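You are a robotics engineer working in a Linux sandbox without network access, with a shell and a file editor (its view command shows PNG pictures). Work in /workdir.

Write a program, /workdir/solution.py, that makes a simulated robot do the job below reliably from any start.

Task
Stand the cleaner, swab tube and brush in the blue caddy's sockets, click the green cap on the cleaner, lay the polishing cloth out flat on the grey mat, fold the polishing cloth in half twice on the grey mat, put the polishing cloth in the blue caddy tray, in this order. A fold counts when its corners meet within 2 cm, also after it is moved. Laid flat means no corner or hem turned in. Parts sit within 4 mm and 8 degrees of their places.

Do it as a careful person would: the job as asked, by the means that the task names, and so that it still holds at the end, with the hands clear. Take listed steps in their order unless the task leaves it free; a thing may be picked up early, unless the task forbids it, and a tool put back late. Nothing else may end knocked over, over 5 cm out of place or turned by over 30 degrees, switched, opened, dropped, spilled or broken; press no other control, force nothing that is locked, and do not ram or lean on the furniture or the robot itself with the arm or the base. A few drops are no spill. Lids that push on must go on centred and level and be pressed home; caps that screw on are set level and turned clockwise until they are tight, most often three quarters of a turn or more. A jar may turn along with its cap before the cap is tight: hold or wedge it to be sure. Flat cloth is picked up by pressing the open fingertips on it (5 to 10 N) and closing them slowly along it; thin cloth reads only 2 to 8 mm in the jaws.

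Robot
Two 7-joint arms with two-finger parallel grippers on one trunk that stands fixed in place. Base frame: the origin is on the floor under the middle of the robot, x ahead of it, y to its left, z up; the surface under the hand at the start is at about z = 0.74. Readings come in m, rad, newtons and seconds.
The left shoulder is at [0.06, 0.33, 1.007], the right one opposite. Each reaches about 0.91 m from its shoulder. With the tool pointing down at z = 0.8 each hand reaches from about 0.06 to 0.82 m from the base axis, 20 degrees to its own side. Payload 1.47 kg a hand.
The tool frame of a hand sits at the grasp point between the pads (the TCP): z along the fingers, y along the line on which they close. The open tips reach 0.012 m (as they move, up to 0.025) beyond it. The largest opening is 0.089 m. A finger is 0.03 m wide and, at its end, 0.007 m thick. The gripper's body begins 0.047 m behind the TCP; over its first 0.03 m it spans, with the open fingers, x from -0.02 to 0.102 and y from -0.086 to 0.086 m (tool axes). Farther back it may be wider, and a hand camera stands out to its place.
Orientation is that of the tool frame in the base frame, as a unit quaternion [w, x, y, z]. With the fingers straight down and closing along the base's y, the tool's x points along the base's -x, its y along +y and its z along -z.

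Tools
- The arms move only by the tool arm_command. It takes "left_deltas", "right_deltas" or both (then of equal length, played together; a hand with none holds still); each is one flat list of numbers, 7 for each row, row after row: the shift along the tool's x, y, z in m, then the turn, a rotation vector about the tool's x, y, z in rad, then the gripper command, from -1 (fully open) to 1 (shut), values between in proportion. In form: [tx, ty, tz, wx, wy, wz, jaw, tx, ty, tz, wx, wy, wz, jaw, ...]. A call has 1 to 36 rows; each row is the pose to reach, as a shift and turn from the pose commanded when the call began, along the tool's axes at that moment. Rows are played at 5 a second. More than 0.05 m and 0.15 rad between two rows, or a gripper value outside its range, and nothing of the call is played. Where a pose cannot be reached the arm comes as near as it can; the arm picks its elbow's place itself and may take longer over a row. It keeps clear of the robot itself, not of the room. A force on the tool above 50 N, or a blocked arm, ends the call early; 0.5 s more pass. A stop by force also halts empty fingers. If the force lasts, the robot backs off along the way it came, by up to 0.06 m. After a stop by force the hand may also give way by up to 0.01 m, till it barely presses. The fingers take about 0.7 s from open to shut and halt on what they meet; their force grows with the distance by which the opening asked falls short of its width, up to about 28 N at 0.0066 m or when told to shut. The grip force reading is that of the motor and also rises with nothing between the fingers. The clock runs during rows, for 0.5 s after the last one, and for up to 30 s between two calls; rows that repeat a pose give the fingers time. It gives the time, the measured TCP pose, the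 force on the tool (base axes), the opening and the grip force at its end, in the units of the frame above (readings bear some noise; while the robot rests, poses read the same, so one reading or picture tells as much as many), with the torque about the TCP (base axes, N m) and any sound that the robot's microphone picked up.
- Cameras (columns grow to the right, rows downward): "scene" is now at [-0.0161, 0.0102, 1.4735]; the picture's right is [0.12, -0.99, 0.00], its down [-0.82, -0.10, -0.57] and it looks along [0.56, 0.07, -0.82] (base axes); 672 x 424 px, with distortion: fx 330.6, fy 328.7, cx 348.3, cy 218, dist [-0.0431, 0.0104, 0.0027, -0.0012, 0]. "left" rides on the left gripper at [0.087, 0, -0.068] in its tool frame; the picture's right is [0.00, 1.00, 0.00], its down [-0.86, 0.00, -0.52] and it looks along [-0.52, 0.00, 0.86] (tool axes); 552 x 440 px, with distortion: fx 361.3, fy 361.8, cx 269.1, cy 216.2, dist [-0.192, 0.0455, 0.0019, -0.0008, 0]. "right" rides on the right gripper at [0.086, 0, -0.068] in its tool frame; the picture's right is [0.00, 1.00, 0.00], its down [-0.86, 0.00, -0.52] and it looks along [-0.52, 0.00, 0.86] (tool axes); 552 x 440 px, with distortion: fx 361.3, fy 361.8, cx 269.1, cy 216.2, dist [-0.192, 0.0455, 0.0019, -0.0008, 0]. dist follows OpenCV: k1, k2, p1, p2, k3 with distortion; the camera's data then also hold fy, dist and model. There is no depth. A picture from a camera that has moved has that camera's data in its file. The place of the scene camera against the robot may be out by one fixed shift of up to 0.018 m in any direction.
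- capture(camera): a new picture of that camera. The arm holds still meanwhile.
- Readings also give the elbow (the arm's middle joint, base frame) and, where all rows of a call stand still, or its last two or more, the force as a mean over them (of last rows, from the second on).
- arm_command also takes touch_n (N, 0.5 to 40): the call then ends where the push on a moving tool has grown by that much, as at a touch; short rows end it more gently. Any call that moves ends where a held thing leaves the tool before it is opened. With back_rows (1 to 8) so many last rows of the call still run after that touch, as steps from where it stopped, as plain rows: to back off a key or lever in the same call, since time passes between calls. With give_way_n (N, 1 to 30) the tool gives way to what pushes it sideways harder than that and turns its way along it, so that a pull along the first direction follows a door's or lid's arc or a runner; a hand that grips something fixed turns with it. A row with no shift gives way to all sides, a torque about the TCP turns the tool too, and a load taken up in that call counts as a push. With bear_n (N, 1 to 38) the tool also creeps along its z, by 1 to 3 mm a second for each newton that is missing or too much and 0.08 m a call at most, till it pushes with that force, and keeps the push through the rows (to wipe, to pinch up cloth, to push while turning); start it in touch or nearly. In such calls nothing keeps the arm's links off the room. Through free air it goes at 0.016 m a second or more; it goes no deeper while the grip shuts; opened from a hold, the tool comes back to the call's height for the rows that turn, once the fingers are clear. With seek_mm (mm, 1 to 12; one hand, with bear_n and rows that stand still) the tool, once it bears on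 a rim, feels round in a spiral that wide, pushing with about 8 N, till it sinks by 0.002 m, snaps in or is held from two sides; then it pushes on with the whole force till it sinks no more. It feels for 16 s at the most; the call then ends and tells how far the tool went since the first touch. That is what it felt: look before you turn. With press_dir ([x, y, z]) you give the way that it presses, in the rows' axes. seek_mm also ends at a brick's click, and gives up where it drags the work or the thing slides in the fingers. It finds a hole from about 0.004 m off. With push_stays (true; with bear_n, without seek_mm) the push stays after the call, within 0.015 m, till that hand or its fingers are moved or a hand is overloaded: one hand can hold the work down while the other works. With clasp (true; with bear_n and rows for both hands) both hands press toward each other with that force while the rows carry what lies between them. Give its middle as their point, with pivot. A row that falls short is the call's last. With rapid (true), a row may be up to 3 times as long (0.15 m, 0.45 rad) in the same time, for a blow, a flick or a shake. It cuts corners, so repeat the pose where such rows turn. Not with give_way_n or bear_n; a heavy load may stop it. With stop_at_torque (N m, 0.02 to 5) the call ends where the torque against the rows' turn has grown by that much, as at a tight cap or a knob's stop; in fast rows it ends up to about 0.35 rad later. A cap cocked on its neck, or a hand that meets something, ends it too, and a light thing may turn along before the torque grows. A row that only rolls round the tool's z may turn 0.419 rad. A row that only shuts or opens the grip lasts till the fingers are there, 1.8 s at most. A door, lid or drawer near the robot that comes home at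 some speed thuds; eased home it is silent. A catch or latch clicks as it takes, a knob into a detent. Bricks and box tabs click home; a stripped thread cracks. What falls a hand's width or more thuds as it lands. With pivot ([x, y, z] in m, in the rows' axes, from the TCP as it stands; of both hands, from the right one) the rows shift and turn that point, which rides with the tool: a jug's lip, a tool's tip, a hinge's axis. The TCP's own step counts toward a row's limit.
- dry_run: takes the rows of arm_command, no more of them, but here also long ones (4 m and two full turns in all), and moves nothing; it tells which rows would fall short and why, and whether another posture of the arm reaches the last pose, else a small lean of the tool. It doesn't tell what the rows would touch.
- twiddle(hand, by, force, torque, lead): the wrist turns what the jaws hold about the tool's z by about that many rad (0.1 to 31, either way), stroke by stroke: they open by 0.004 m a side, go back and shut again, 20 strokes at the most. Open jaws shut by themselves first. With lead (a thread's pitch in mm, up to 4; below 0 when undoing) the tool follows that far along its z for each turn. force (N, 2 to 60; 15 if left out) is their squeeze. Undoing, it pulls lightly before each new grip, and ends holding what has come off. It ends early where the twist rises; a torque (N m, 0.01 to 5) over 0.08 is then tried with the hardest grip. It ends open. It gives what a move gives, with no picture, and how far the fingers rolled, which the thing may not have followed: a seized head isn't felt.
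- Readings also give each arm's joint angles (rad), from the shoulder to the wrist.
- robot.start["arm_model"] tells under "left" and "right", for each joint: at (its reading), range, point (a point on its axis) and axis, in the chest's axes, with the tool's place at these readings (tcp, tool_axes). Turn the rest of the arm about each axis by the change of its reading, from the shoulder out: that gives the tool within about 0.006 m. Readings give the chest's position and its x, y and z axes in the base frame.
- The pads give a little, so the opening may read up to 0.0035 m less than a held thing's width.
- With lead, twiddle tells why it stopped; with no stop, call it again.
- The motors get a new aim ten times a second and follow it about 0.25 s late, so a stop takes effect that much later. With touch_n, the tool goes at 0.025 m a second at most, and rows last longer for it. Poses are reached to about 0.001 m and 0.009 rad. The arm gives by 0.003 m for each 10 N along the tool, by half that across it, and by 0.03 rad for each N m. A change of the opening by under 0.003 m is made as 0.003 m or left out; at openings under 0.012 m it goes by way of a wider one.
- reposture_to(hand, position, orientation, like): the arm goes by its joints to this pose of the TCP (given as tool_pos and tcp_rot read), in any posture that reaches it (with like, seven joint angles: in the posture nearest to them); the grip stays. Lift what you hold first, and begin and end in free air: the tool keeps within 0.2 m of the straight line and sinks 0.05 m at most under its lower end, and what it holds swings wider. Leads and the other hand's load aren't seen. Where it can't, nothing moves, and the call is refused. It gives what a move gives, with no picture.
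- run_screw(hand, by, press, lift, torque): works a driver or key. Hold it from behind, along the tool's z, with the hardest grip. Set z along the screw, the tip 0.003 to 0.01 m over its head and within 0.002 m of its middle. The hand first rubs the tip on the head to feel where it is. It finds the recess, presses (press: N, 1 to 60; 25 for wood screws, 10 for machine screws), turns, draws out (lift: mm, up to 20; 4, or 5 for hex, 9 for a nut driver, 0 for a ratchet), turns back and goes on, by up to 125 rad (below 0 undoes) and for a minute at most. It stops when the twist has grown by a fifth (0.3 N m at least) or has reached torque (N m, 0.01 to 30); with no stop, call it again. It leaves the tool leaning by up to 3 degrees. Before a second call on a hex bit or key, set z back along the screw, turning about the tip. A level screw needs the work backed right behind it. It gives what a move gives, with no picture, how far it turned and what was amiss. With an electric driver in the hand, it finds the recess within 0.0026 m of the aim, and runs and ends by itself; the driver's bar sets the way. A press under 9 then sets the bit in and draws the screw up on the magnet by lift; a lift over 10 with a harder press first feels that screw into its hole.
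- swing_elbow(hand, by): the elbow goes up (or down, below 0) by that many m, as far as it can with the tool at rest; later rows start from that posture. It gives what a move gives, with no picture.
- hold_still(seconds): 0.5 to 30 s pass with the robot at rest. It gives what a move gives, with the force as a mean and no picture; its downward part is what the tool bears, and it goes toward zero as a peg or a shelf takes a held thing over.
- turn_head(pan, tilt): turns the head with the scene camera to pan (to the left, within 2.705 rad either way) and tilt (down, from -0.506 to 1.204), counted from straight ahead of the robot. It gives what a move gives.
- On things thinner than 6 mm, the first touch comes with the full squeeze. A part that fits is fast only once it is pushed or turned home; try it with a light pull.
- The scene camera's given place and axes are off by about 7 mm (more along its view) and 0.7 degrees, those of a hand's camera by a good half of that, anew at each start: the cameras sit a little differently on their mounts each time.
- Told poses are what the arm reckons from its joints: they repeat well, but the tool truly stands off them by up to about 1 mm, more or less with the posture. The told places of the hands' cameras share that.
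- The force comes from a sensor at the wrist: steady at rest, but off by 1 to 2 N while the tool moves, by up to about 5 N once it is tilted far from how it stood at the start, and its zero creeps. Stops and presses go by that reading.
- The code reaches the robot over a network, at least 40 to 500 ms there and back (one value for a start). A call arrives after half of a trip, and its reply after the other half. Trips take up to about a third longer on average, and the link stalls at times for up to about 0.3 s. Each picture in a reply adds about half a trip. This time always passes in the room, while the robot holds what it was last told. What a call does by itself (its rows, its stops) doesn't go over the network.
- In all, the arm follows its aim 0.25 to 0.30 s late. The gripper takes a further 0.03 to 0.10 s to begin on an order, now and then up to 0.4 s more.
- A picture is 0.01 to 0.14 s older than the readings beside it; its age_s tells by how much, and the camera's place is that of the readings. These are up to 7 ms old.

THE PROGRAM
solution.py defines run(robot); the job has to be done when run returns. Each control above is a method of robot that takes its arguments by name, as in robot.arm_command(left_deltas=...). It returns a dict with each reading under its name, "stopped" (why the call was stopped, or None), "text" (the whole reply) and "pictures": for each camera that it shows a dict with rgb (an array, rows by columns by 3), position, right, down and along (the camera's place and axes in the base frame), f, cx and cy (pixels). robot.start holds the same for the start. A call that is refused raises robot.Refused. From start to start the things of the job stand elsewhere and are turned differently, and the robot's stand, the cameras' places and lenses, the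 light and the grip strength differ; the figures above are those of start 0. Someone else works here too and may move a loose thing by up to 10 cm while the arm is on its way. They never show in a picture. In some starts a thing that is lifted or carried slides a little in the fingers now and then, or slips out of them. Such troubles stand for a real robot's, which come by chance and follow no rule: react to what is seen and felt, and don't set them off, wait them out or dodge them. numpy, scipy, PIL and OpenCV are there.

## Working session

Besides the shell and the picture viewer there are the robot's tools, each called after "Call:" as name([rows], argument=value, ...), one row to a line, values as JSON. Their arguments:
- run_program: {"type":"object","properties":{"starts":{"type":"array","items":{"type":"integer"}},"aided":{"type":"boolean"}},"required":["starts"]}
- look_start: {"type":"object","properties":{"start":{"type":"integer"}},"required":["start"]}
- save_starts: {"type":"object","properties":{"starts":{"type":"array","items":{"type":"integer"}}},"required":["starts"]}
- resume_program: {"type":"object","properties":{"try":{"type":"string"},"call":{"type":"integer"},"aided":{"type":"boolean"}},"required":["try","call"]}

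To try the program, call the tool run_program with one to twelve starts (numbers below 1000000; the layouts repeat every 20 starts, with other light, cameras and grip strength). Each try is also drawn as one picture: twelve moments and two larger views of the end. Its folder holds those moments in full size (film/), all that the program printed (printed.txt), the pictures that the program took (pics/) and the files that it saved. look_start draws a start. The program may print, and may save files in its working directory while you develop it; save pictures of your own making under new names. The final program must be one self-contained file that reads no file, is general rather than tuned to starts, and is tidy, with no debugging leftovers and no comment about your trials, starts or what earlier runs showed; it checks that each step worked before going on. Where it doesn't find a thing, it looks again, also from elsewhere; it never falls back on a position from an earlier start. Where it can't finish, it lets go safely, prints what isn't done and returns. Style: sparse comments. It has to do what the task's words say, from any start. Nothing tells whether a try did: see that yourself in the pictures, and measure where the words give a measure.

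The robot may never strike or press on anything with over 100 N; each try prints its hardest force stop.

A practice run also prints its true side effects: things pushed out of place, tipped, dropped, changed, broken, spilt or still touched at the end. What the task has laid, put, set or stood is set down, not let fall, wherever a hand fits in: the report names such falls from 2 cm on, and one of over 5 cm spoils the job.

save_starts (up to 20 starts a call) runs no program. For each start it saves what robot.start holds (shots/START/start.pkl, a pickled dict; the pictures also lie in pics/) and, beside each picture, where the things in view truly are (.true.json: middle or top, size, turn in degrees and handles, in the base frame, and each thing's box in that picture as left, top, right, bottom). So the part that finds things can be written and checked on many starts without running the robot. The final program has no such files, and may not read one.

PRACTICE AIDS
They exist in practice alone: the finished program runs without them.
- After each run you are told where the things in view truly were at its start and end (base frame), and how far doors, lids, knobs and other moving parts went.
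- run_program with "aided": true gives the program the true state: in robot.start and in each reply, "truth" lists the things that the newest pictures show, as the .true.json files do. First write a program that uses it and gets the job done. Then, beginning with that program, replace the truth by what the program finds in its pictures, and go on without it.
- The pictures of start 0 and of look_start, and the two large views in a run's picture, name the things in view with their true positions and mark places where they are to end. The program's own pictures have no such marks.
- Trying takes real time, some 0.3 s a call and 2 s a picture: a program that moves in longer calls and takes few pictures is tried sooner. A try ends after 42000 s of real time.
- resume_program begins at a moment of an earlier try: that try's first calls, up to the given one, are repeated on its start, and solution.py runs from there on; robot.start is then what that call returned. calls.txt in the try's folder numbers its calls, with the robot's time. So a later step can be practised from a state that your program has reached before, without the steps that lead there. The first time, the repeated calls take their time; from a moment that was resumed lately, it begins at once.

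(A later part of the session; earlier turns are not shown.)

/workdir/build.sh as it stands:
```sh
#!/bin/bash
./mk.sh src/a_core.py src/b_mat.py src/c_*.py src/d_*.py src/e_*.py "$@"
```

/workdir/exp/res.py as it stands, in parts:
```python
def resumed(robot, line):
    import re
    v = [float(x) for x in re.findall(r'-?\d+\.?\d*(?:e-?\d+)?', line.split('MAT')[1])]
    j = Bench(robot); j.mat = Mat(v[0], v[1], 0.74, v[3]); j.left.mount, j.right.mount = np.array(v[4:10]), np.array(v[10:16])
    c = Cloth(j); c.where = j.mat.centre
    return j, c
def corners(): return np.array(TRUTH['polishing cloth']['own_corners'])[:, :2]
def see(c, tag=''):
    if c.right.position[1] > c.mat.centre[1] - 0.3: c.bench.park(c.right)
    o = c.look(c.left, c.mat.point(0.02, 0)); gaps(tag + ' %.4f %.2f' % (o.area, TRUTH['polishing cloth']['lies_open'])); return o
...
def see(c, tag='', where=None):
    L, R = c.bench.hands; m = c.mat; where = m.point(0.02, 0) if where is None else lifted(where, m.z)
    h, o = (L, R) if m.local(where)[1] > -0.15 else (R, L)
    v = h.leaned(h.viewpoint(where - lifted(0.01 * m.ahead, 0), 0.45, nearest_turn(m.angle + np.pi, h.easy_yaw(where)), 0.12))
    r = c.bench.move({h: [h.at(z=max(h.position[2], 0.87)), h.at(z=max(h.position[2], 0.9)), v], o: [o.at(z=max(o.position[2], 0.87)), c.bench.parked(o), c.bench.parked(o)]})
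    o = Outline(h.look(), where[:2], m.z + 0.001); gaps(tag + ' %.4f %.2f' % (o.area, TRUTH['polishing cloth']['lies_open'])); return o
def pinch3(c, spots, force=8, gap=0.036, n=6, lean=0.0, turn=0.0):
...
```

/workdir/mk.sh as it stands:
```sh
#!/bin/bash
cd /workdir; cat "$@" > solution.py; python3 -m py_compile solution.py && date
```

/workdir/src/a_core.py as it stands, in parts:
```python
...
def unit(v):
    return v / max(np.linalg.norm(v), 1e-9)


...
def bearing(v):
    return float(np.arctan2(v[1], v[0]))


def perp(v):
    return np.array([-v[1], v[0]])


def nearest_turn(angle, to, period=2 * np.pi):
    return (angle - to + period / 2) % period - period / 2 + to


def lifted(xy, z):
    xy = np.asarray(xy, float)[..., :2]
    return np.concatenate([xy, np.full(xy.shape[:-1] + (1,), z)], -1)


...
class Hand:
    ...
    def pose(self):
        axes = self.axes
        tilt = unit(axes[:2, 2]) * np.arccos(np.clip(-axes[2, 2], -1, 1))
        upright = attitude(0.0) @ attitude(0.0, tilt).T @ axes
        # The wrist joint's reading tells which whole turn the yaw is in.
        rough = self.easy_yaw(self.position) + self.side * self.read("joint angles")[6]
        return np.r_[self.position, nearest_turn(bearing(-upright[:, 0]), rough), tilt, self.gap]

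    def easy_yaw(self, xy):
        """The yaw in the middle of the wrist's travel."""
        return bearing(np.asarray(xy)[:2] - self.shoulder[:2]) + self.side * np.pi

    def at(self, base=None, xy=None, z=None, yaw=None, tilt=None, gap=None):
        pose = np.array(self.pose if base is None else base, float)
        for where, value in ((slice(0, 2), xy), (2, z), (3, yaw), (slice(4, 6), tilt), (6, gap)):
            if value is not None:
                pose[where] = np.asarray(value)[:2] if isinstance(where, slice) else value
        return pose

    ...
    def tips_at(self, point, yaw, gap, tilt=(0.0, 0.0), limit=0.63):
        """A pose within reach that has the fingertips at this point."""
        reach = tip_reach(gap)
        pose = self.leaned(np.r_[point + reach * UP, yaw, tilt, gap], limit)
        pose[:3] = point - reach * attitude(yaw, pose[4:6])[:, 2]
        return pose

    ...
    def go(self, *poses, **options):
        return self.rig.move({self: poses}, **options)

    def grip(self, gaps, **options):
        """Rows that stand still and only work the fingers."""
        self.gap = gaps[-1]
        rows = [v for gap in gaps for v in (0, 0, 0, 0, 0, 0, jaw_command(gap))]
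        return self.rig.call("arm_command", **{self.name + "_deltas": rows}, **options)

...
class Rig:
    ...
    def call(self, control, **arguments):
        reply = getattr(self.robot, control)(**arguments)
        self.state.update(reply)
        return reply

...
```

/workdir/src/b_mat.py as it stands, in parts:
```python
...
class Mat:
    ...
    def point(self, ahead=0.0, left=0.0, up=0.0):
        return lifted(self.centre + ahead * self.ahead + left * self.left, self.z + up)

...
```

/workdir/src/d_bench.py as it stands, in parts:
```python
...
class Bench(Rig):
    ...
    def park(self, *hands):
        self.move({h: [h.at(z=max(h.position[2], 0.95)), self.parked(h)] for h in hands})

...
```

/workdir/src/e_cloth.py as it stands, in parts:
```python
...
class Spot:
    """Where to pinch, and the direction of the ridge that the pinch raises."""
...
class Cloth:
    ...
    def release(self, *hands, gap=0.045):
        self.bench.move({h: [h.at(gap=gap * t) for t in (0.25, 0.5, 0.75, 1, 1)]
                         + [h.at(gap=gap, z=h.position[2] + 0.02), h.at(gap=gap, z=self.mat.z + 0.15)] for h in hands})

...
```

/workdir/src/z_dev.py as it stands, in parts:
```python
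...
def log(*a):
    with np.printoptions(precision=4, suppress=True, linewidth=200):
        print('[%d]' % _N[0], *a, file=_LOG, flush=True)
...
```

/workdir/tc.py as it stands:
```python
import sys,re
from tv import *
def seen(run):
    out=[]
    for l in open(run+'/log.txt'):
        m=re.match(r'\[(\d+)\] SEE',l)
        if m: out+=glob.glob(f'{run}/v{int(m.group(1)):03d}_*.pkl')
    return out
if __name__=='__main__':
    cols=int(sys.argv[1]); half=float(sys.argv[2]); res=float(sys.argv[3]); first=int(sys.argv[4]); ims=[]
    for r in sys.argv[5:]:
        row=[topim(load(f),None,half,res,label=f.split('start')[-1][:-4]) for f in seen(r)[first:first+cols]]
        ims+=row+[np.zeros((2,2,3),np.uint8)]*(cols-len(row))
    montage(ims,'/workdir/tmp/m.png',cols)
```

Call:
resume_program(try="011_start2", call=153, aided=true)

```text
start 2: the program ran to its end; ended at 467 s after 24 calls; force stops 0; side effects: none; picture: runs/012_start2/film.png
truly, at the start (base frame, m): screen cleaner middle [0.334, -0.077, 0.791], turned -174.0 degrees; swab tube middle [0.319, 0.025, 0.779], turned 59.0 degrees; dust brush middle [0.353, -0.272, 0.79], turned -119.0 degrees; cleaner cap middle [0.386, -0.149, 0.754], turned 160.0 degrees; polishing cloth middle [0.481, 0.357, 0.756], its own corners [[0.452, 0.328, 0.741], [0.505, 0.28, 0.752], [0.574, 0.447, 0.741], [0.433, 0.388, 0.741]], 25% lying open; grey mat top [0.52, 0.14, 0.74], turned -90.0 degrees; blue caddy tray top [0.525, -0.165, 0.744], turned -90.0 degrees; cleaning caddy middle [0.553, -0.165, 0.756], turned -90.0 degrees; bench supply middle [0.546, -0.43, 0.81], turned -90.0 degrees; dead battery middle [0.416, 0.538, 0.742], turned -90.0 degrees; red test lead middle [0.38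, -0.466, 0.743]
truly, at the end (base frame, m): screen cleaner middle [0.652, -0.098, 0.795], turned -166.0 degrees; swab tube middle [0.653, -0.167, 0.783], turned 24.0 degrees; dust brush middle [0.653, -0.229, 0.794], turned -117.0 degrees; cleaner cap middle [0.652, -0.098, 0.838], turned 146.0 degrees; polishing cloth middle [0.536, 0.174, 0.744], its own corners [[0.432, 0.051, 0.742], [0.433, 0.045, 0.741], [0.498, 0.335, 0.741], [0.539, 0.321, 0.766]], 51% lying open; grey mat top [0.52, 0.14, 0.74], turned -90.0 degrees; blue caddy tray top [0.525, -0.164, 0.744], turned -90.0 degrees; cleaning caddy middle [0.553, -0.164, 0.756], turned -90.0 degrees; bench supply middle [0.546, -0.43, 0.81], turned -90.0 degrees; red test lead middle [0.38, -0.466, 0.743]; black test lead middle [0.275, -0.466, 0.743]
```

```bash
cd /workdir && R=$(ls -d runs/*|tail -1); cut -c1-190 $R/log.txt ; python tc.py 3 0.22 0.0009 0 $R
```

```text
[1]   . l t392 r326 [0.522 0.142 1.099 3.15  0.309 0.003 0.089] w 0.0868 F [-0.5 -0.9 -0.1]   
[1]   . r t392 r326 [ 0.379 -0.218  1.019 -2.698  0.002  0.002  0.089] w 0.0888 F [-0.4  0.1  0. ]   
[2]   pic left [[0.378, 0.077, 0.741], [0.659, 0.042, 0.746], [0.694, 0.326, 0.751], [0.432, 0.355, 0.766]] 0.9 0.766
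[2] SEE start 0.0786 0.90 [284. 283. 286. 264.] [402. 387.]
[3]   . l t399 r340 [ 0.56   0.321  0.772  4.606 -0.    -0.003  0.036] w 0.0355 F [-0.5 -0.8  0. ]   
[3]   . r t399 r340 [ 0.523  0.078  0.772 -4.838  0.     0.     0.036] w 0.0355 F [-0.5  0.3  0. ]   
[3] None
[4]   . l t408 r421 [0.562 0.321 0.766 4.605 0.004 0.001 0.   ] w 0.0053 F [-1.6 -1.5  8.9] {'bear_n': 8}  
[4]   . r t408 r421 [ 0.524  0.08   0.766 -4.834  0.003 -0.     0.   ] w 0.0024 F [-1.3  0.2  6.9] {'bear_n': 8}  
[5]   . l t410 r440 [0.56  0.32  0.791 4.605 0.    0.    0.   ] w 0.0024 F [-0.5 -0.9 -0.1]   
[5]   . r t410 r440 [ 0.523  0.079  0.791 -4.836 -0.    -0.006  0.   ] w 0.0024 F [-0.2  0.4 -0.1]   
[5] PINCH [0.0024, 0.0024]
[6]   . l t413 r460 [ 0.54   0.322  0.935  4.765  0.001 -0.001  0.   ] w 0.0024 F [-0.5 -0.6 -0.1]   
[6]   . r t413 r460 [ 0.543  0.076  0.934 -4.678  0.001  0.001  0.   ] w 0.0024 F [-0.5  0.1 -0.2]   
[6] None
[7]   . l t415 r476 [ 0.54   0.335  0.934  4.763  0.    -0.003  0.   ] w 0.0024 F [-0.5 -2.5 -0.2] {'touch_n': 2.0} stopped in row 3 (left hand): the force on the tool changed by as much as 
[7]   . r t415 r476 [ 0.542  0.063  0.934 -4.678  0.001  0.001  0.   ] w 0.0024 F [-0.3  1.4 -0.1] {'touch_n': 2.0} stopped in row 3 (left hand): the force on the tool changed by as much as 
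[7] stopped in row 3 (left hand): the force on the tool changed by as much as was asked; the commanded pose now lies on the row's line, as far along as the tool got
[7] SPAN 0.2672023748155172
[8]   . l t418 r505 [0.263 0.273 0.854 4.772 0.003 0.    0.   ] w 0.0024 F [-0.8 -0.7 -0.4]   
[8]   . r t418 r505 [ 0.266  0.005  0.855 -4.67  -0.001  0.001  0.   ] w 0.0024 F [-0.5  0.  -0.1]   
[8] None
[9]   pic scene [[0.277, -0.005, 0.696], [0.288, -0.006, 0.699], [0.288, 0.287, 0.7], [0.233, 0.278, 0.706]] 0.1 0.844
[10]   . l t422 r556 [ 0.559  0.275  0.768  4.763 -0.004  0.001  0.   ] w 0.0019 F [-1.  -1.1  2.6]   
[10]   . r t422 r556 [ 0.562  0.008  0.77  -4.673 -0.     0.003  0.   ] w 0.0024 F [-0.8  0.2  1.2]   
[10] None
[11]   . l t429 r620 [ 0.558  0.276  0.89   4.763 -0.003 -0.     0.03 ] w 0.03 F [-0.5 -0.5  0.1]   
[11]   . r t429 r620 [ 0.562  0.008  0.889 -4.673  0.    -0.     0.03 ] w 0.0295 F [-0.4  0.3  0. ]   
[12]   . l t436 r636 [0.522 0.141 1.099 3.154 0.309 0.008 0.089] w 0.0888 F [-0.2 -1.2  0.2]   
[12]   . r t436 r636 [ 0.38  -0.217  1.02  -2.706  0.     0.     0.089] w 0.0888 F [-0.4 -0.1  0. ]   
[13]   pic left [[0.421, -0.002, 0.741], [0.426, -0.004, 0.741], [0.426, 0.29, 0.741], [0.428, 0.274, 0.773]] 0.49 0.773
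[13] SEE fold1 0.0425 0.49 [278.   5. 294.  36.] [292. 280.]
[14]   . l t441 r648 [ 0.548  0.197  0.854  3.166 -0.208 -0.007  0.036] w 0.0355 F [-1.2 -0.3 -2.4]  stopped in row 11 (left hand): the arm was blocked (arm near the other arm); the commande
[14]   . r t441 r648 [ 0.438  0.084  0.854 -3.111 -0.21  -0.015  0.036] w 0.0364 F [-1.8 -0.3 -2.8]  stopped in row 11 (left hand): the arm was blocked (arm near the other arm); the commande
[14] stopped in row 11 (left hand): the arm was blocked (arm near the other arm); the commanded pose is now the measured one
[15]   . l t445 r657 [ 0.539  0.198  0.805  3.168 -0.202 -0.007  0.   ] w 0.0 F [-0.2 -0.6  0. ] {'bear_n': 8}  |stops so far: 1
[15]   . r t445 r657 [ 0.433  0.084  0.821 -3.113 -0.206 -0.011  0.   ] w 0.0 F [-0.5  0.2  0.2] {'bear_n': 8}  |stops so far: 1
[16]   . l t447 r661 [ 0.539  0.198  0.836  3.168 -0.202 -0.007  0.   ] w 0.0 F [-0.4 -0.9 -0.1]   |stops so far: 1
[16]   . r t447 r661 [ 0.433  0.084  0.851 -3.113 -0.206 -0.011  0.   ] w 0.0 F [-0.4  0.4  0.1]   |stops so far: 1
[16] PINCH [0.0, 0.0]
[17]   . l t450 r668 [ 0.484  0.222  0.933  3.929 -0.136 -0.148  0.   ] w 0.0 F [-0.3 -0.6 -0.3]   |stops so far: 1
[17]   . r t450 r668 [ 0.484  0.066  0.933 -2.356 -0.14  -0.145  0.   ] w 0.0 F [-0.6  0.3  0. ]   |stops so far: 1
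[17] None
[18]   . l t452 r672 [ 0.483  0.252  0.935  3.921 -0.149 -0.139  0.   ] w 0.0 F [-0.1 -0.7 -0.2] {'touch_n': 2.0}  |stops so far: 1
[18]   . r t452 r672 [ 0.486  0.035  0.934 -2.356 -0.141 -0.136  0.   ] w 0.0 F [-0.5  0.2  0.2] {'touch_n': 2.0}  |stops so far: 1
[18] None
[18] SPAN 0.2129602294445272
[19]   . l t455 r676 [ 0.267  0.25   0.853  3.929 -0.138 -0.138  0.   ] w 0.0 F [-0.4 -0.8 -0.1]   |stops so far: 1
[19]   . r t455 r676 [ 0.269  0.036  0.854 -2.354 -0.141 -0.141  0.   ] w 0.0 F [-0.4  0.3  0.2]   |stops so far: 1
[19] None
[20]   pic scene [[0.421, -0.002, 0.741], [0.426, -0.004, 0.741], [0.426, 0.29, 0.741], [0.428, 0.274, 0.773]] 0.49 0.773
[21]   . l t459 r691 [ 0.563  0.251  0.77   3.919 -0.139 -0.146  0.   ] w 0.0 F [-0.9 -1.   2.3]   |stops so far: 1
[21]   . r t459 r691 [ 0.564  0.04   0.768 -2.354 -0.143 -0.142  0.   ] w 0.0 F [-0.9  0.3 -0.1]   |stops so far: 1
[21] None
[22]   . l t462 r715 [ 0.564  0.251  0.89   3.923 -0.14  -0.144  0.03 ] w 0.03 F [-0.5 -1.  -0.4]   |stops so far: 1
[22]   . r t462 r715 [ 0.565  0.04   0.891 -2.354 -0.139 -0.14   0.03 ] w 0.03 F [-0.8  0.2  0.1]   |stops so far: 1
[23]   . l t466 r724 [0.522 0.142 1.098 3.148 0.305 0.007 0.089] w 0.0888 F [ 0.  -0.8 -0.5]   |stops so far: 1
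[23]   . r t466 r724 [ 0.38  -0.216  1.02  -2.704 -0.008  0.     0.089] w 0.0888 F [-0.2  0.2  0. ]   |stops so far: 1
[24]   pic left [[0.432, 0.051, 0.742], [0.433, 0.045, 0.741], [0.498, 0.335, 0.741], [0.539, 0.321, 0.766]] 0.51 0.771
[24] SEE fold2 0.0437 0.51 [291.   6. 297.  50.] [292. 297.]
```

View /workdir/tmp/m.png

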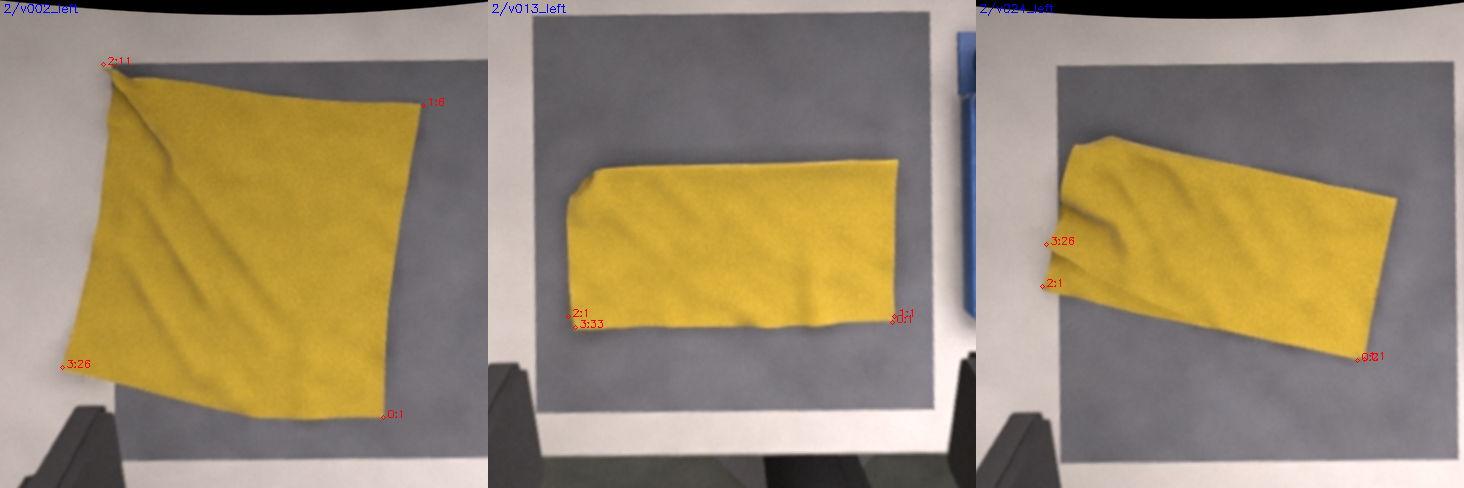

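```bash
cd /workdir
cat >> exp/res.py <<'E'
def one_comb(c, h, length, end, y=0.0, low=0.005, gap=0.03):
    m = c.mat; yaw = nearest_turn(m.angle + np.pi / 2, h.pose[3], np.pi)
    yaw = min((yaw + k * np.pi for k in (-1, 0, 1)), key=lambda w: abs(w - h.pose[3]) + 0.3 * abs(w - h.easy_yaw(m.point(-0.1, y))))
    def P(a, up): return h.tips_at(m.point(a, y, up), yaw, 0.0)
    log(h.go(h.at(z=m.z + length + 0.045), step=0.025)); c.bench.call('capture', camera='scene')
    log(h.go(P(-0.255, length + 0.02), P(-0.255, 0.6 * length)))
    c.bench.call('capture', camera='scene')
    log(h.go(P(-0.2, 0.5 * length), P(-0.1, 0.03), P(end - 0.03, 0.012), P(end, low), step=0.025))
    c.release(h, gap=gap)
def dab(c, h, xy, d, force=6, rows=10):
    p = h.tips_at(lifted(xy, c.mat.z), nearest_turn(bearing(perp(d)), h.easy_yaw(xy), np.pi), 0.0, limit=0.645)
    h.go(h.at(p, xy=xy - 0.03 * d, z=p[2] + 0.06), h.at(p, xy=xy - 0.03 * d, z=p[2] + 0.012), h.at(p, z=p[2] + 0.006), step=0.03)
    h.grip([0] * rows, bear_n=force); h.go(h.at(z=p[2] + 0.1))
E
cat > exp/e12.py <<'E'
def run(robot):
    j, c = resumed(robot, '''[23] MAT [0.5199 0.1421] 0.738919277667884 0.010295809069379616 [-0.0052  0.0011 -0.0062 -0.0088  0.0057 -0.0113] [ 0.0008 -0.003   0.0028 -0.0022  0.0078 -0.007 ]''')
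    L, R = j.hands
    o = see(c, 'start'); C = corners(); d = unit(np.array([-1., 1]))
    dab(c, L, C[2] - 0.012 * d, d); o = see(c, 'dab')
    box = o.box(); short = min(box[1] - box[0], box[2] - box[1], key=np.linalg.norm)
    pinch3(c, {L: Spot(box.mean(0), short)})
    one_comb(c, L, 0.15, 0.04); o = see(c, 'fold2')
E
./build.sh src/z_dev.py exp/res.py exp/e12.py; grep -B1 capture runs/012_start2/calls.txt | tail -8
```

```text
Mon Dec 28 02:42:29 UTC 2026
165 436.1 s arm_command
166 436.2 s capture
--
172 454.7 s arm_command
173 454.8 s capture
--
176 466.5 s arm_command
177 466.6 s capture
```

Call:
resume_program(try="012_start2", call=165, aided=true)

```text
start 2: the program ran to its end; ended at 483 s after 18 calls; force stops 0; side effects: none; picture: runs/013_start2/film.png
truly, at the start (base frame, m): screen cleaner middle [0.334, -0.077, 0.791], turned -174.0 degrees; swab tube middle [0.319, 0.025, 0.779], turned 59.0 degrees; dust brush middle [0.353, -0.272, 0.79], turned -119.0 degrees; cleaner cap middle [0.386, -0.149, 0.754], turned 160.0 degrees; polishing cloth middle [0.481, 0.357, 0.756], its own corners [[0.452, 0.328, 0.741], [0.505, 0.28, 0.752], [0.574, 0.447, 0.741], [0.433, 0.388, 0.741]], 25% lying open; grey mat top [0.52, 0.14, 0.74], turned -90.0 degrees; blue caddy tray top [0.525, -0.165, 0.744], turned -90.0 degrees; cleaning caddy middle [0.553, -0.165, 0.756], turned -90.0 degrees; bench supply middle [0.546, -0.43, 0.81], turned -90.0 degrees; dead battery middle [0.416, 0.538, 0.742], turned -90.0 degrees; red test lead middle [0.38, -0.466, 0.743]
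truly, at the end (base frame, m): screen cleaner middle [0.652, -0.098, 0.795], turned -166.0 degrees; swab tube middle [0.653, -0.167, 0.783], turned 24.0 degrees; dust brush middle [0.653, -0.229, 0.794], turned -117.0 degrees; cleaner cap middle [0.652, -0.098, 0.838], turned 146.0 degrees; polishing cloth middle [0.502, 0.142, 0.745], its own corners [[0.431, 0.215, 0.742], [0.424, 0.205, 0.745], [0.425, 0.203, 0.744], [0.434, 0.207, 0.741]], 27% lying open; grey mat top [0.52, 0.14, 0.74], turned -90.0 degrees; blue caddy tray top [0.525, -0.164, 0.744], turned -90.0 degrees; cleaning caddy middle [0.553, -0.164, 0.756], turned -90.0 degrees; bench supply middle [0.546, -0.43, 0.81], turned -90.0 degrees; red test lead middle [0.38, -0.466, 0.743]; black test lead middle [0.275, -0.466, 0.743]
```

```bash
cd /workdir && R=$(ls -d runs/*|tail -1); cut -c1-190 $R/log.txt ; python tc.py 3 0.2 0.0009 0 $R; python - <<E
import cv2,glob,numpy as np
m=cv2.imread('tmp/m.png'); s=[cv2.imread(f) for f in sorted(glob.glob('$R/pics/*scene.png'))[-2:]]
s=np.hstack(s); w=max(m.shape[1],s.shape[1]); pad=lambda a:np.pad(a,((0,0),(0,w-a.shape[1]),(0,0)))
cv2.imwrite('tmp/m.png',np.vstack([pad(m),pad(s)]))
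E
```

```text
[1]   . l t438 r294 [0.522 0.142 1.098 3.154 0.309 0.002 0.089] w 0.0888 F [-0.3 -0.7 -0.2]   
[1]   . r t438 r294 [ 0.38  -0.219  1.02  -2.704  0.001 -0.006  0.089] w 0.0888 F [-0.3  0.3  0.1]   
[2]   pic left [[0.419, -0.002, 0.742], [0.423, -0.004, 0.741], [0.429, 0.291, 0.741], [0.432, 0.273, 0.774]] 0.5 0.774
[2] SEE start 0.0431 0.50 [277.   5. 295.  38.] [293. 279.]
[3]   . l t442 r308 [0.437 0.283 0.771 3.924 0.002 0.001 0.   ] w 0.0 F [-0.4 -1.5  0. ]   
[4]   . l t445 r335 [0.438 0.283 0.767 3.924 0.004 0.002 0.   ] w 0.0 F [-1.1 -0.9  5.5] {'bear_n': 6}  
[5]   . l t446 r346 [0.438 0.283 0.863 3.926 0.006 0.002 0.   ] w 0.0 F [-0.5 -1.  -0.3]   
[6]   . l t449 r352 [0.524 0.143 1.097 3.156 0.303 0.006 0.089] w 0.0883 F [-0.5 -0.7 -0.2]   
[6]   . r t449 r352 [ 0.38  -0.217  1.02  -2.694 -0.001  0.004  0.089] w 0.0888 F [-0.5  0.   0.1]   
[7]   pic left [[0.419, -0.002, 0.742], [0.423, -0.004, 0.741], [0.427, 0.291, 0.741], [0.427, 0.28, 0.767]] 0.5 0.767
[7] SEE dab 0.0434 0.50 [283.   5. 295.  28.] [293. 285.]
[8]   . l t454 r361 [0.491 0.142 0.774 3.14  0.002 0.002 0.036] w 0.036 F [-0.5 -0.8 -0.3]   
[8] None
[9]   . l t463 r436 [ 0.493  0.142  0.767  3.138  0.006 -0.006  0.   ] w 0.0053 F [-0.5 -0.9  8.1] {'bear_n': 8}  
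[10]   . l t464 r452 [ 0.491  0.142  0.793  3.138  0.002 -0.002  0.   ] w 0.0053 F [-0.2 -0.9 -0.5]   
[10] PINCH [0.0053]
[11]   . l t466 r469 [ 0.491  0.143  0.935  3.138  0.002 -0.004  0.   ] w 0.0053 F [-0.1 -0.9 -0.4]   
[11] None
[12]   pic scene [[0.422, 0.142, 0.779], [0.426, 0.14, 0.771], [0.423, 0.145, 0.771], [0.442, 0.175, 0.781]] 0.07 0.924
[13]   . l t470 r505 [ 0.264  0.14   0.855  1.579 -0.003  0.006  0.   ] w 0.0048 F [-0.1 -0.7  0. ]   
[13] None
[14]   pic scene [[0.258, 0.207, 0.696], [0.255, 0.202, 0.688], [0.259, 0.206, 0.689], [0.289, 0.193, 0.7]] 0.07 0.843
[15]   . l t475 r562 [ 0.562  0.142  0.772  1.582 -0.001 -0.004  0.   ] w 0.0043 F [-1.5 -0.9  4.4]   
[15] None
[16]   . l t479 r589 [ 0.56   0.141  0.886  1.582  0.    -0.003  0.03 ] w 0.0295 F [-0.1 -0.8 -0.5]   
[17]   . l t483 r597 [0.522 0.142 1.1   3.152 0.309 0.006 0.089] w 0.0888 F [ 0.4 -1.1 -0.2]   
[17]   . r t483 r597 [ 0.38  -0.218  1.02  -2.702 -0.007  0.003  0.089] w 0.0888 F [-0.2  0.2  0. ]   
[18]   pic left [[0.431, 0.215, 0.742], [0.424, 0.205, 0.745], [0.425, 0.203, 0.744], [0.434, 0.207, 0.741]] 0.27 0.763
[18] SEE fold2 0.0232 0.27 [ 9. 13.  2. 10.] [14. 11.]
```

View /workdir/tmp/m.png

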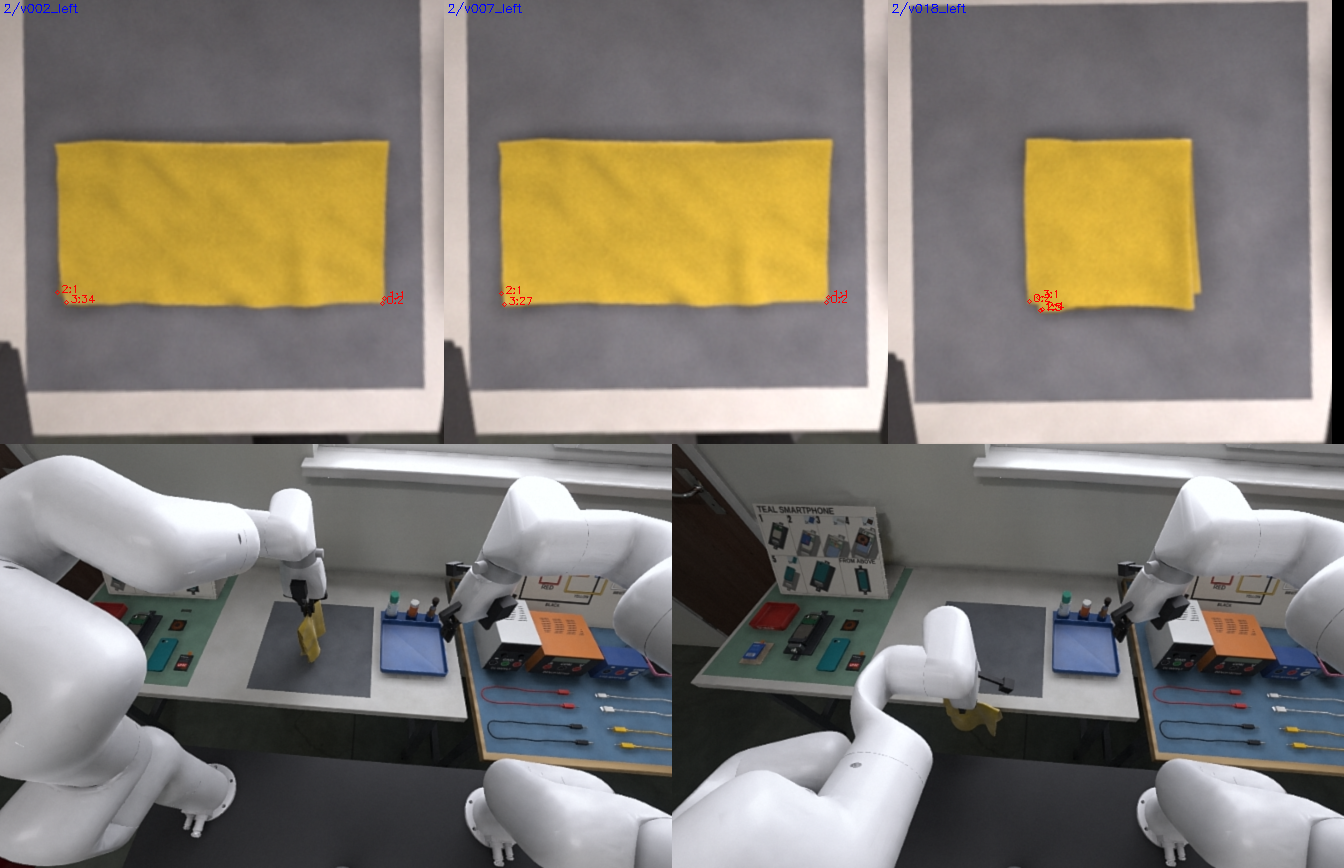

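```bash
cd /workdir
cat > exp/e13.py <<'E'
def run(robot):
    j, c = resumed(robot, '''[23] MAT [0.5199 0.1421] 0.738919277667884 0.010295809069379616 [-0.0052  0.0011 -0.0062 -0.0088  0.0057 -0.0113] [ 0.0008 -0.003   0.0028 -0.0022  0.0078 -0.007 ]''')
    L, R = j.hands; m = c.mat
    o = see(c, 'start'); box = o.box(); tray = np.array([0.525, -0.164])
    edge = max(((box[k] + box[k - 1]) / 2 for k in range(4)), key=lambda p: p[0]); d = unit(edge - box.mean(0))
    j.park(L)
    xy = edge - 0.02 * d; yaw = nearest_turn(bearing(d), R.easy_yaw(xy) + 0.8)
    p = R.tips_at(lifted(xy, m.z), yaw, 0.036, limit=0.645); log(p)
    R.go(R.at(p, z=p[2] + 0.08), R.at(p, z=p[2] + 0.01))
    R.grip([0.036] * 7 + list(np.linspace(0.03, 0, 6)) + [0, 0], bear_n=8)
    R.go(R.at(z=p[2] + 0.025), step=0.015)
    end = tray + [0, -0.064]; P = [xy, xy + 0.07 * d, end + [0, 0.3], end + [0, 0.2]]; path = []
    for t in np.linspace(0, 1, 9)[1:]:
        q = (1 - t) ** 3 * P[0] + 3 * t * (1 - t) ** 2 * P[1] + 3 * t * t * (1 - t) * P[2] + t ** 3 * P[3]
        path.append(R.tips_at(lifted(q, m.z + 0.025 + 0.025 * t), yaw + t * (nearest_turn(-np.pi / 2, yaw) - yaw), 0.0))
    log(R.go(*path, step=0.025)); j.call('capture', camera='scene'); w = path[-1][3]
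    log(R.go(R.tips_at(lifted(end + [0, 0.1], m.z + 0.05), w, 0.0), R.tips_at(lifted(end, m.z + 0.012), w, 0.0), step=0.025)); j.call('capture', camera='scene')
    c.release(R, gap=0.03); o = see(c, 'tray', tray)
E
./build.sh src/z_dev.py exp/res.py exp/e13.py; tail -3 runs/013_start2/calls.txt
cat > tools_s.py <<'E'
import cv2,glob,sys,numpy as np
m=cv2.imread('tmp/m.png'); s=[cv2.imread(f) for f in sorted(glob.glob(sys.argv[1]+'/pics/*scene.png'))[-int(sys.argv[2]):]]
s=np.hstack([cv2.resize(a[100:350,200:560],None,fx=1.5,fy=1.5) for a in s]); w=max(m.shape[1],s.shape[1]); pad=lambda a:np.pad(a,((0,0),(0,w-a.shape[1]),(0,0)))
cv2.imwrite('tmp/m.png',np.vstack([pad(m),pad(s)]))
E
```

```text
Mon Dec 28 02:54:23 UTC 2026
181 478.9 s arm_command
182 482.9 s arm_command
183 483.0 s capture
```

Call:
resume_program(try="013_start2", call=182, aided=true)

```text
start 2: the program ran to its end; ended at 519 s after 13 calls; force stops 0; side effects: none; picture: runs/014_start2/film.png
truly, at the start (base frame, m): screen cleaner middle [0.334, -0.077, 0.791], turned -174.0 degrees; swab tube middle [0.319, 0.025, 0.779], turned 59.0 degrees; dust brush middle [0.353, -0.272, 0.79], turned -119.0 degrees; cleaner cap middle [0.386, -0.149, 0.754], turned 160.0 degrees; polishing cloth middle [0.481, 0.357, 0.756], its own corners [[0.452, 0.328, 0.741], [0.505, 0.28, 0.752], [0.574, 0.447, 0.741], [0.433, 0.388, 0.741]], 25% lying open; grey mat top [0.52, 0.14, 0.74], turned -90.0 degrees; blue caddy tray top [0.525, -0.165, 0.744], turned -90.0 degrees; cleaning caddy middle [0.553, -0.165, 0.756], turned -90.0 degrees; bench supply middle [0.546, -0.43, 0.81], turned -90.0 degrees; dead battery middle [0.416, 0.538, 0.742], turned -90.0 degrees; red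 test lead middle [0.38, -0.466, 0.743]
truly, at the end (base frame, m): screen cleaner middle [0.652, -0.098, 0.795], turned -166.0 degrees; swab tube middle [0.653, -0.167, 0.783], turned 24.0 degrees; dust brush middle [0.653, -0.229, 0.794], turned -117.0 degrees; cleaner cap middle [0.652, -0.098, 0.838], turned 146.0 degrees; polishing cloth middle [0.524, -0.169, 0.75], its own corners [[0.592, -0.107, 0.745], [0.569, -0.077, 0.751], [0.57, -0.077, 0.749], [0.577, -0.087, 0.745]], 26% lying open; grey mat top [0.52, 0.14, 0.74], turned -90.0 degrees; blue caddy tray top [0.525, -0.164, 0.744], turned -90.0 degrees; dead battery middle [0.416, 0.538, 0.742], turned -90.0 degrees; smartphone cover middle [0.435, 0.62, 0.744], turned -90.0 degrees; coil plate middle [0.555, 0.62, 0.743], turned -90.0 degrees; cleaning caddy middle [0.553, -0.164, 0.756], turned -90.0 degrees; connector bracket middle [0.625, 0.62, 0.742], turned -90.0 degrees; bench supply middle [0.546, -0.43, 0.81], turned -90.0 degrees
```

```bash
cd /workdir && R=$(ls -d runs/*|tail -1); cut -c1-190 $R/log.txt ; python tc.py 2 0.16 0.0008 0 $R; python tools_s.py $R 2
```

```text
[1]   . l t484 r361 [0.523 0.142 1.098 3.152 0.309 0.006 0.089] w 0.0888 F [-0.2 -1.1 -0.1]   
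[1]   . r t484 r361 [ 0.38  -0.218  1.02  -2.702  0.003 -0.003  0.089] w 0.0888 F [-0.5  0.2  0. ]   
[2]   pic left [[0.431, 0.215, 0.742], [0.424, 0.205, 0.745], [0.425, 0.203, 0.744], [0.434, 0.207, 0.741]] 0.27 0.763
[2] SEE start 0.0232 0.27 [ 9. 13.  2. 10.] [14. 11.]
[3]   . l t488 r370 [ 0.379  0.502  1.018  2.702  0.003 -0.007  0.089] w 0.0888 F [-0.1 -1.  -0.1]   
[3] [0.5581 0.1419 0.7642 0.0165 0.     0.     0.036 ]
[4]   . r t493 r385 [0.557 0.143 0.775 0.016 0.    0.    0.036] w 0.0355 F [0.  0.  0.4]   
[5]   . r t502 r509 [0.558 0.144 0.769 0.022 0.004 0.008 0.   ] w 0.0084 F [-0.2  1.2  8. ] {'bear_n': 8}  
[6]   . r t504 r528 [ 0.556  0.143  0.782  0.022 -0.002 -0.     0.   ] w 0.0019 F [-0.3  0.1  0.1]   
[7]   . r t508 r570 [ 0.524 -0.028  0.814 -1.572  0.001 -0.004  0.   ] w 0.0019 F [-0.8  0.5  0. ]   
[7] None
[8]   pic scene [[0.585, 0.077, 0.741], [0.563, 0.103, 0.745], [0.562, 0.102, 0.743], [0.568, 0.094, 0.741]] 0.22 0.804
[9]   . r t511 r602 [ 0.525 -0.228  0.776 -1.569  0.003  0.006  0.   ] w 0.0019 F [-0.4  0.9  0.8]   
[9] None
[10]   pic scene [[0.588, -0.111, 0.746], [0.569, -0.078, 0.751], [0.57, -0.078, 0.749], [0.577, -0.087, 0.745]] 0.24 0.782
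[11]   . r t515 r630 [ 0.525 -0.228  0.889 -1.569  0.003  0.006  0.03 ] w 0.0304 F [-0.3  0.1 -0.1]   
[12]   . l t518 r638 [ 0.381  0.502  1.019  2.702  0.003 -0.005  0.089] w 0.0888 F [-0.2 -1.1 -0.4]   
[12]   . r t518 r638 [ 0.508 -0.164  1.099 -3.129  0.307  0.002  0.089] w 0.0888 F [-0.3 -0.3 -0.1]   
[13]   pic right [[0.592, -0.107, 0.745], [0.569, -0.077, 0.751], [0.57, -0.077, 0.749], [0.577, -0.087, 0.745]] 0.26 0.77
[13] SEE tray 0.0222 0.26 [25. 38.  2. 13.] [37. 14.]
```

View /workdir/tmp/m.png

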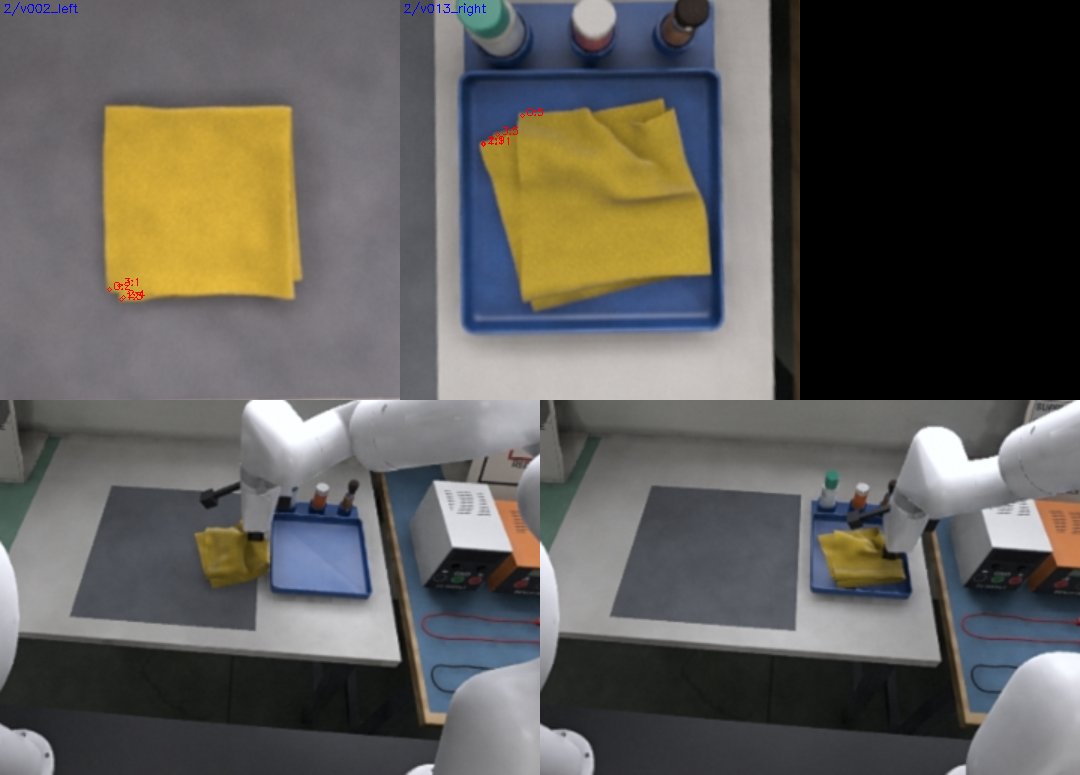

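```bash
cd /workdir
cat >> exp/res.py <<'E'
def arc_comb(c, h, length=0.15):
    m = c.mat; yaw = min((nearest_turn(m.angle + np.pi / 2, h.pose[3], np.pi) + k * np.pi for k in (-1, 0, 1)), key=lambda w: abs(w - h.pose[3]) + 0.3 * abs(w - 0.8 - h.easy_yaw(m.point())))
    def P(a, y, up, t=0): return h.tips_at(m.point(a, y, up), yaw - t, 0.0)
    log(h.go(h.at(z=m.z + length + 0.045), step=0.025))
    log(h.go(P(-0.255, 0.17, length + 0.02), P(-0.255, 0.17, 0.6 * length)))
    arc = [P(-0.13 + 0.14 * np.sin(t), 0.03 + 0.14 * np.cos(t), 0.06 - 0.012 * t, t) for t in np.linspace(0, np.pi / 2, 7)]
    log(h.go(P(-0.2, 0.17, 0.5 * length), *arc, P(0.01, -0.08, 0.015, np.pi / 2), P(0.01, -0.11, 0.007, np.pi / 2), step=0.025))
    c.release(h, gap=0.03)
def stow2(c, o, tray, inset=0.008, gap=0.05, force=8):
    L, R = c.bench.hands; m = c.mat; box = o.box()
    edge = min(((box[k] + box[k - 1]) / 2 for k in range(4)), key=lambda p: p[1]); d = unit(edge - box.mean(0))
    c.bench.park(L)
    xy = edge - inset * d; yaw = nearest_turn(bearing(d), R.easy_yaw(xy))
    p = R.tips_at(lifted(xy, m.z), yaw, gap, limit=0.645)
    R.go(R.at(p, z=p[2] + 0.08), R.at(p, z=p[2] + 0.01))
    R.grip([gap] * 7 + list(np.linspace(gap, 0, 9)[1:]) + [0, 0], bear_n=force)
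    R.go(R.at(z=p[2] + 0.025), step=0.015); end = tray + [0, -0.072]; w = nearest_turn(-np.pi / 2, yaw)
    log(R.go(R.tips_at(lifted(tray + [0, 0.13], m.z + 0.045), w, 0.0), R.tips_at(lifted(end + [0, 0.09], m.z + 0.045), w, 0.0), R.tips_at(lifted(end, m.z + 0.012), w, 0.0), step=0.025))
    c.release(R, gap=0.03)
E
cat > exp/e14.py <<'E'
def run(robot):
    j, c = resumed(robot, '''[23] MAT [0.5199 0.1421] 0.738919277667884 0.010295809069379616 [-0.0052  0.0011 -0.0062 -0.0088  0.0057 -0.0113] [ 0.0008 -0.003   0.0028 -0.0022  0.0078 -0.007 ]''')
    L, R = j.hands; tray = np.array([0.525, -0.164])
    o = see(c, 'start')
    box = o.box(); short = min(box[1] - box[0], box[2] - box[1], key=np.linalg.norm)
    pinch3(c, {L: Spot(box.mean(0), short)}, gap=0.042, n=7)
    arc_comb(c, L); o = see(c, 'fold2')
    stow2(c, o, tray); see(c, 'tray', tray)
E
./build.sh src/z_dev.py exp/res.py exp/e14.py
```

```text
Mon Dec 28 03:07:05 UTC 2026
```

Call:
resume_program(try="012_start2", call=165, aided=true)

```text
start 2: the program ran to its end; ended at 506 s after 19 calls; force stops 0; side effects: none; picture: runs/015_start2/film.png
truly, at the start (base frame, m): screen cleaner middle [0.334, -0.077, 0.791], turned -174.0 degrees; swab tube middle [0.319, 0.025, 0.779], turned 59.0 degrees; dust brush middle [0.353, -0.272, 0.79], turned -119.0 degrees; cleaner cap middle [0.386, -0.149, 0.754], turned 160.0 degrees; polishing cloth middle [0.481, 0.357, 0.756], its own corners [[0.452, 0.328, 0.741], [0.505, 0.28, 0.752], [0.574, 0.447, 0.741], [0.433, 0.388, 0.741]], 25% lying open; grey mat top [0.52, 0.14, 0.74], turned -90.0 degrees; blue caddy tray top [0.525, -0.165, 0.744], turned -90.0 degrees; cleaning caddy middle [0.553, -0.165, 0.756], turned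 -90.0 degrees; bench supply middle [0.546, -0.43, 0.81], turned -90.0 degrees; dead battery middle [0.416, 0.538, 0.742], turned -90.0 degrees; red test lead middle [0.38, -0.466, 0.743]
truly, at the end (base frame, m): screen cleaner middle [0.652, -0.098, 0.795], turned -166.0 degrees; swab tube middle [0.653, -0.167, 0.783], turned 24.0 degrees; dust brush middle [0.653, -0.229, 0.794], turned -117.0 degrees; cleaner cap middle [0.652, -0.098, 0.838], turned 146.0 degrees; polishing cloth middle [0.522, -0.17, 0.75], its own corners [[0.451, -0.104, 0.745], [0.458, -0.092, 0.749], [0.456, -0.092, 0.752], [0.46, -0.114, 0.764]], 26% lying open; grey mat top [0.52, 0.14, 0.74], turned -90.0 degrees; blue caddy tray top [0.525, -0.164, 0.744], turned -90.0 degrees; dead battery middle [0.416, 0.538, 0.742], turned -90.0 degrees; smartphone cover middle [0.435, 0.62, 0.744], turned -90.0 degrees; coil plate middle [0.555, 0.62, 0.743], turned -90.0 degrees; cleaning caddy middle [0.553, -0.164, 0.756], turned -90.0 degrees; connector bracket middle [0.625, 0.62, 0.742], turned -90.0 degrees; bench supply middle [0.546, -0.43, 0.81], turned -90.0 degrees
```

```bash
cd /workdir && R=$(ls -d runs/*|tail -1); cut -c1-130 $R/log.txt ; python tc.py 3 0.17 0.0008 0 $R
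```

```text
[1]   . l t438 r12 [0.522 0.142 1.098 3.154 0.309 0.002 0.089] w 0.0888 F [-0.3 -0.7 -0.2]   
[1]   . r t438 r12 [ 0.38  -0.219  1.02  -2.704  0.001 -0.006  0.089] w 0.0888 F [-0.3  0.3  0.1]   
[2]   pic left [[0.419, -0.002, 0.742], [0.423, -0.004, 0.741], [0.429, 0.291, 0.741], [0.432, 0.273, 0.774]] 0.5 0.774
[2] SEE start 0.0431 0.50 [277.   5. 295.  38.] [293. 279.]
[3]   . l t442 r22 [0.491 0.143 0.772 3.136 0.    0.002 0.042] w 0.0415 F [-0.6 -0.9  0.1]   
[3] None
[4]   . l t451 r87 [ 0.493  0.143  0.767  3.136  0.006 -0.     0.   ] w 0.0053 F [-0.1 -2.2  7.8] {'bear_n': 8}  
[5]   . l t452 r97 [0.491 0.144 0.792 3.136 0.002 0.004 0.   ] w 0.0053 F [ 0.  -0.9 -0.2]   
[5] PINCH [0.0053]
[6]   . l t454 r115 [0.491 0.145 0.936 3.136 0.002 0.006 0.   ] w 0.0053 F [-0.1 -0.5 -0.5]   
[6] None
[7]   . l t458 r145 [ 0.262  0.308  0.854  4.727 -0.001 -0.004  0.   ] w 0.0048 F [-0.3 -0.6 -0.2]   
[7] None
[8]   . l t466 r214 [ 0.532  0.031  0.773  3.152 -0.     0.006  0.   ] w 0.0043 F [-0.6  0.6  5.4]   
[8] None
[9]   . l t470 r231 [ 0.531  0.032  0.887  3.15  -0.002 -0.002  0.03 ] w 0.03 F [-0.5 -0.7 -0.1]   
[10]   . l t473 r235 [0.522 0.142 1.099 3.154 0.313 0.004 0.089] w 0.0888 F [ 0.2 -0.3 -0.5]   
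[10]   . r t473 r235 [ 0.38  -0.218  1.021 -2.696 -0.001  0.004  0.089] w 0.0888 F [-0.5  0.3  0.2]   
[11]   pic left [[0.458, 0.155, 0.742], [0.465, 0.165, 0.744], [0.466, 0.167, 0.748], [0.473, 0.147, 0.778]] 0.26 0.778
[11] SEE fold2 0.0226 0.26 [40. 12.  5. 37.] [16. 39.]
[12]   . l t476 r241 [ 0.38   0.502  1.021  2.698 -0.006  0.001  0.089] w 0.0888 F [ 0.  -0.9 -0.2]   
[13]   . r t480 r249 [ 0.533  0.02   0.772 -1.557  0.    -0.003  0.05 ] w 0.0499 F [-0.9  0.5  0.3]   
[14]   . r t490 r339 [ 0.535  0.022  0.769 -1.551  0.003  0.006  0.   ] w 0.0036 F [0.6 0.5 7.9] {'bear_n': 8}  
[15]   . r t491 r354 [ 0.532  0.019  0.78  -1.551 -0.001  0.001  0.   ] w 0.0019 F [-0.5  0.5 -0.1]   
[16]   . r t494 r381 [ 0.524 -0.236  0.778 -1.574  0.     0.     0.   ] w 0.0019 F [-0.6  0.5  0.5]   
[16] None
[17]   . r t502 r459 [ 0.525 -0.235  0.89  -1.576  0.     0.     0.03 ] w 0.03 F [-0.1  0.   0.1]   
[18]   . l t506 r467 [ 0.38   0.502  1.021  2.698  0.005 -0.005  0.089] w 0.0888 F [-0.2 -1.1 -0.3]   
[18]   . r t506 r467 [ 0.508 -0.164  1.098 -3.129  0.307 -0.002  0.089] w 0.0888 F [-0.1 -0.4  0.2]   
[19]   pic right [[0.451, -0.104, 0.745], [0.458, -0.092, 0.749], [0.456, -0.092, 0.752], [0.46, -0.114, 0.764]] 0.26 0.778
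[19] SEE tray 0.0214 0.26 [23. 14.  4. 25.] [15. 27.]
```

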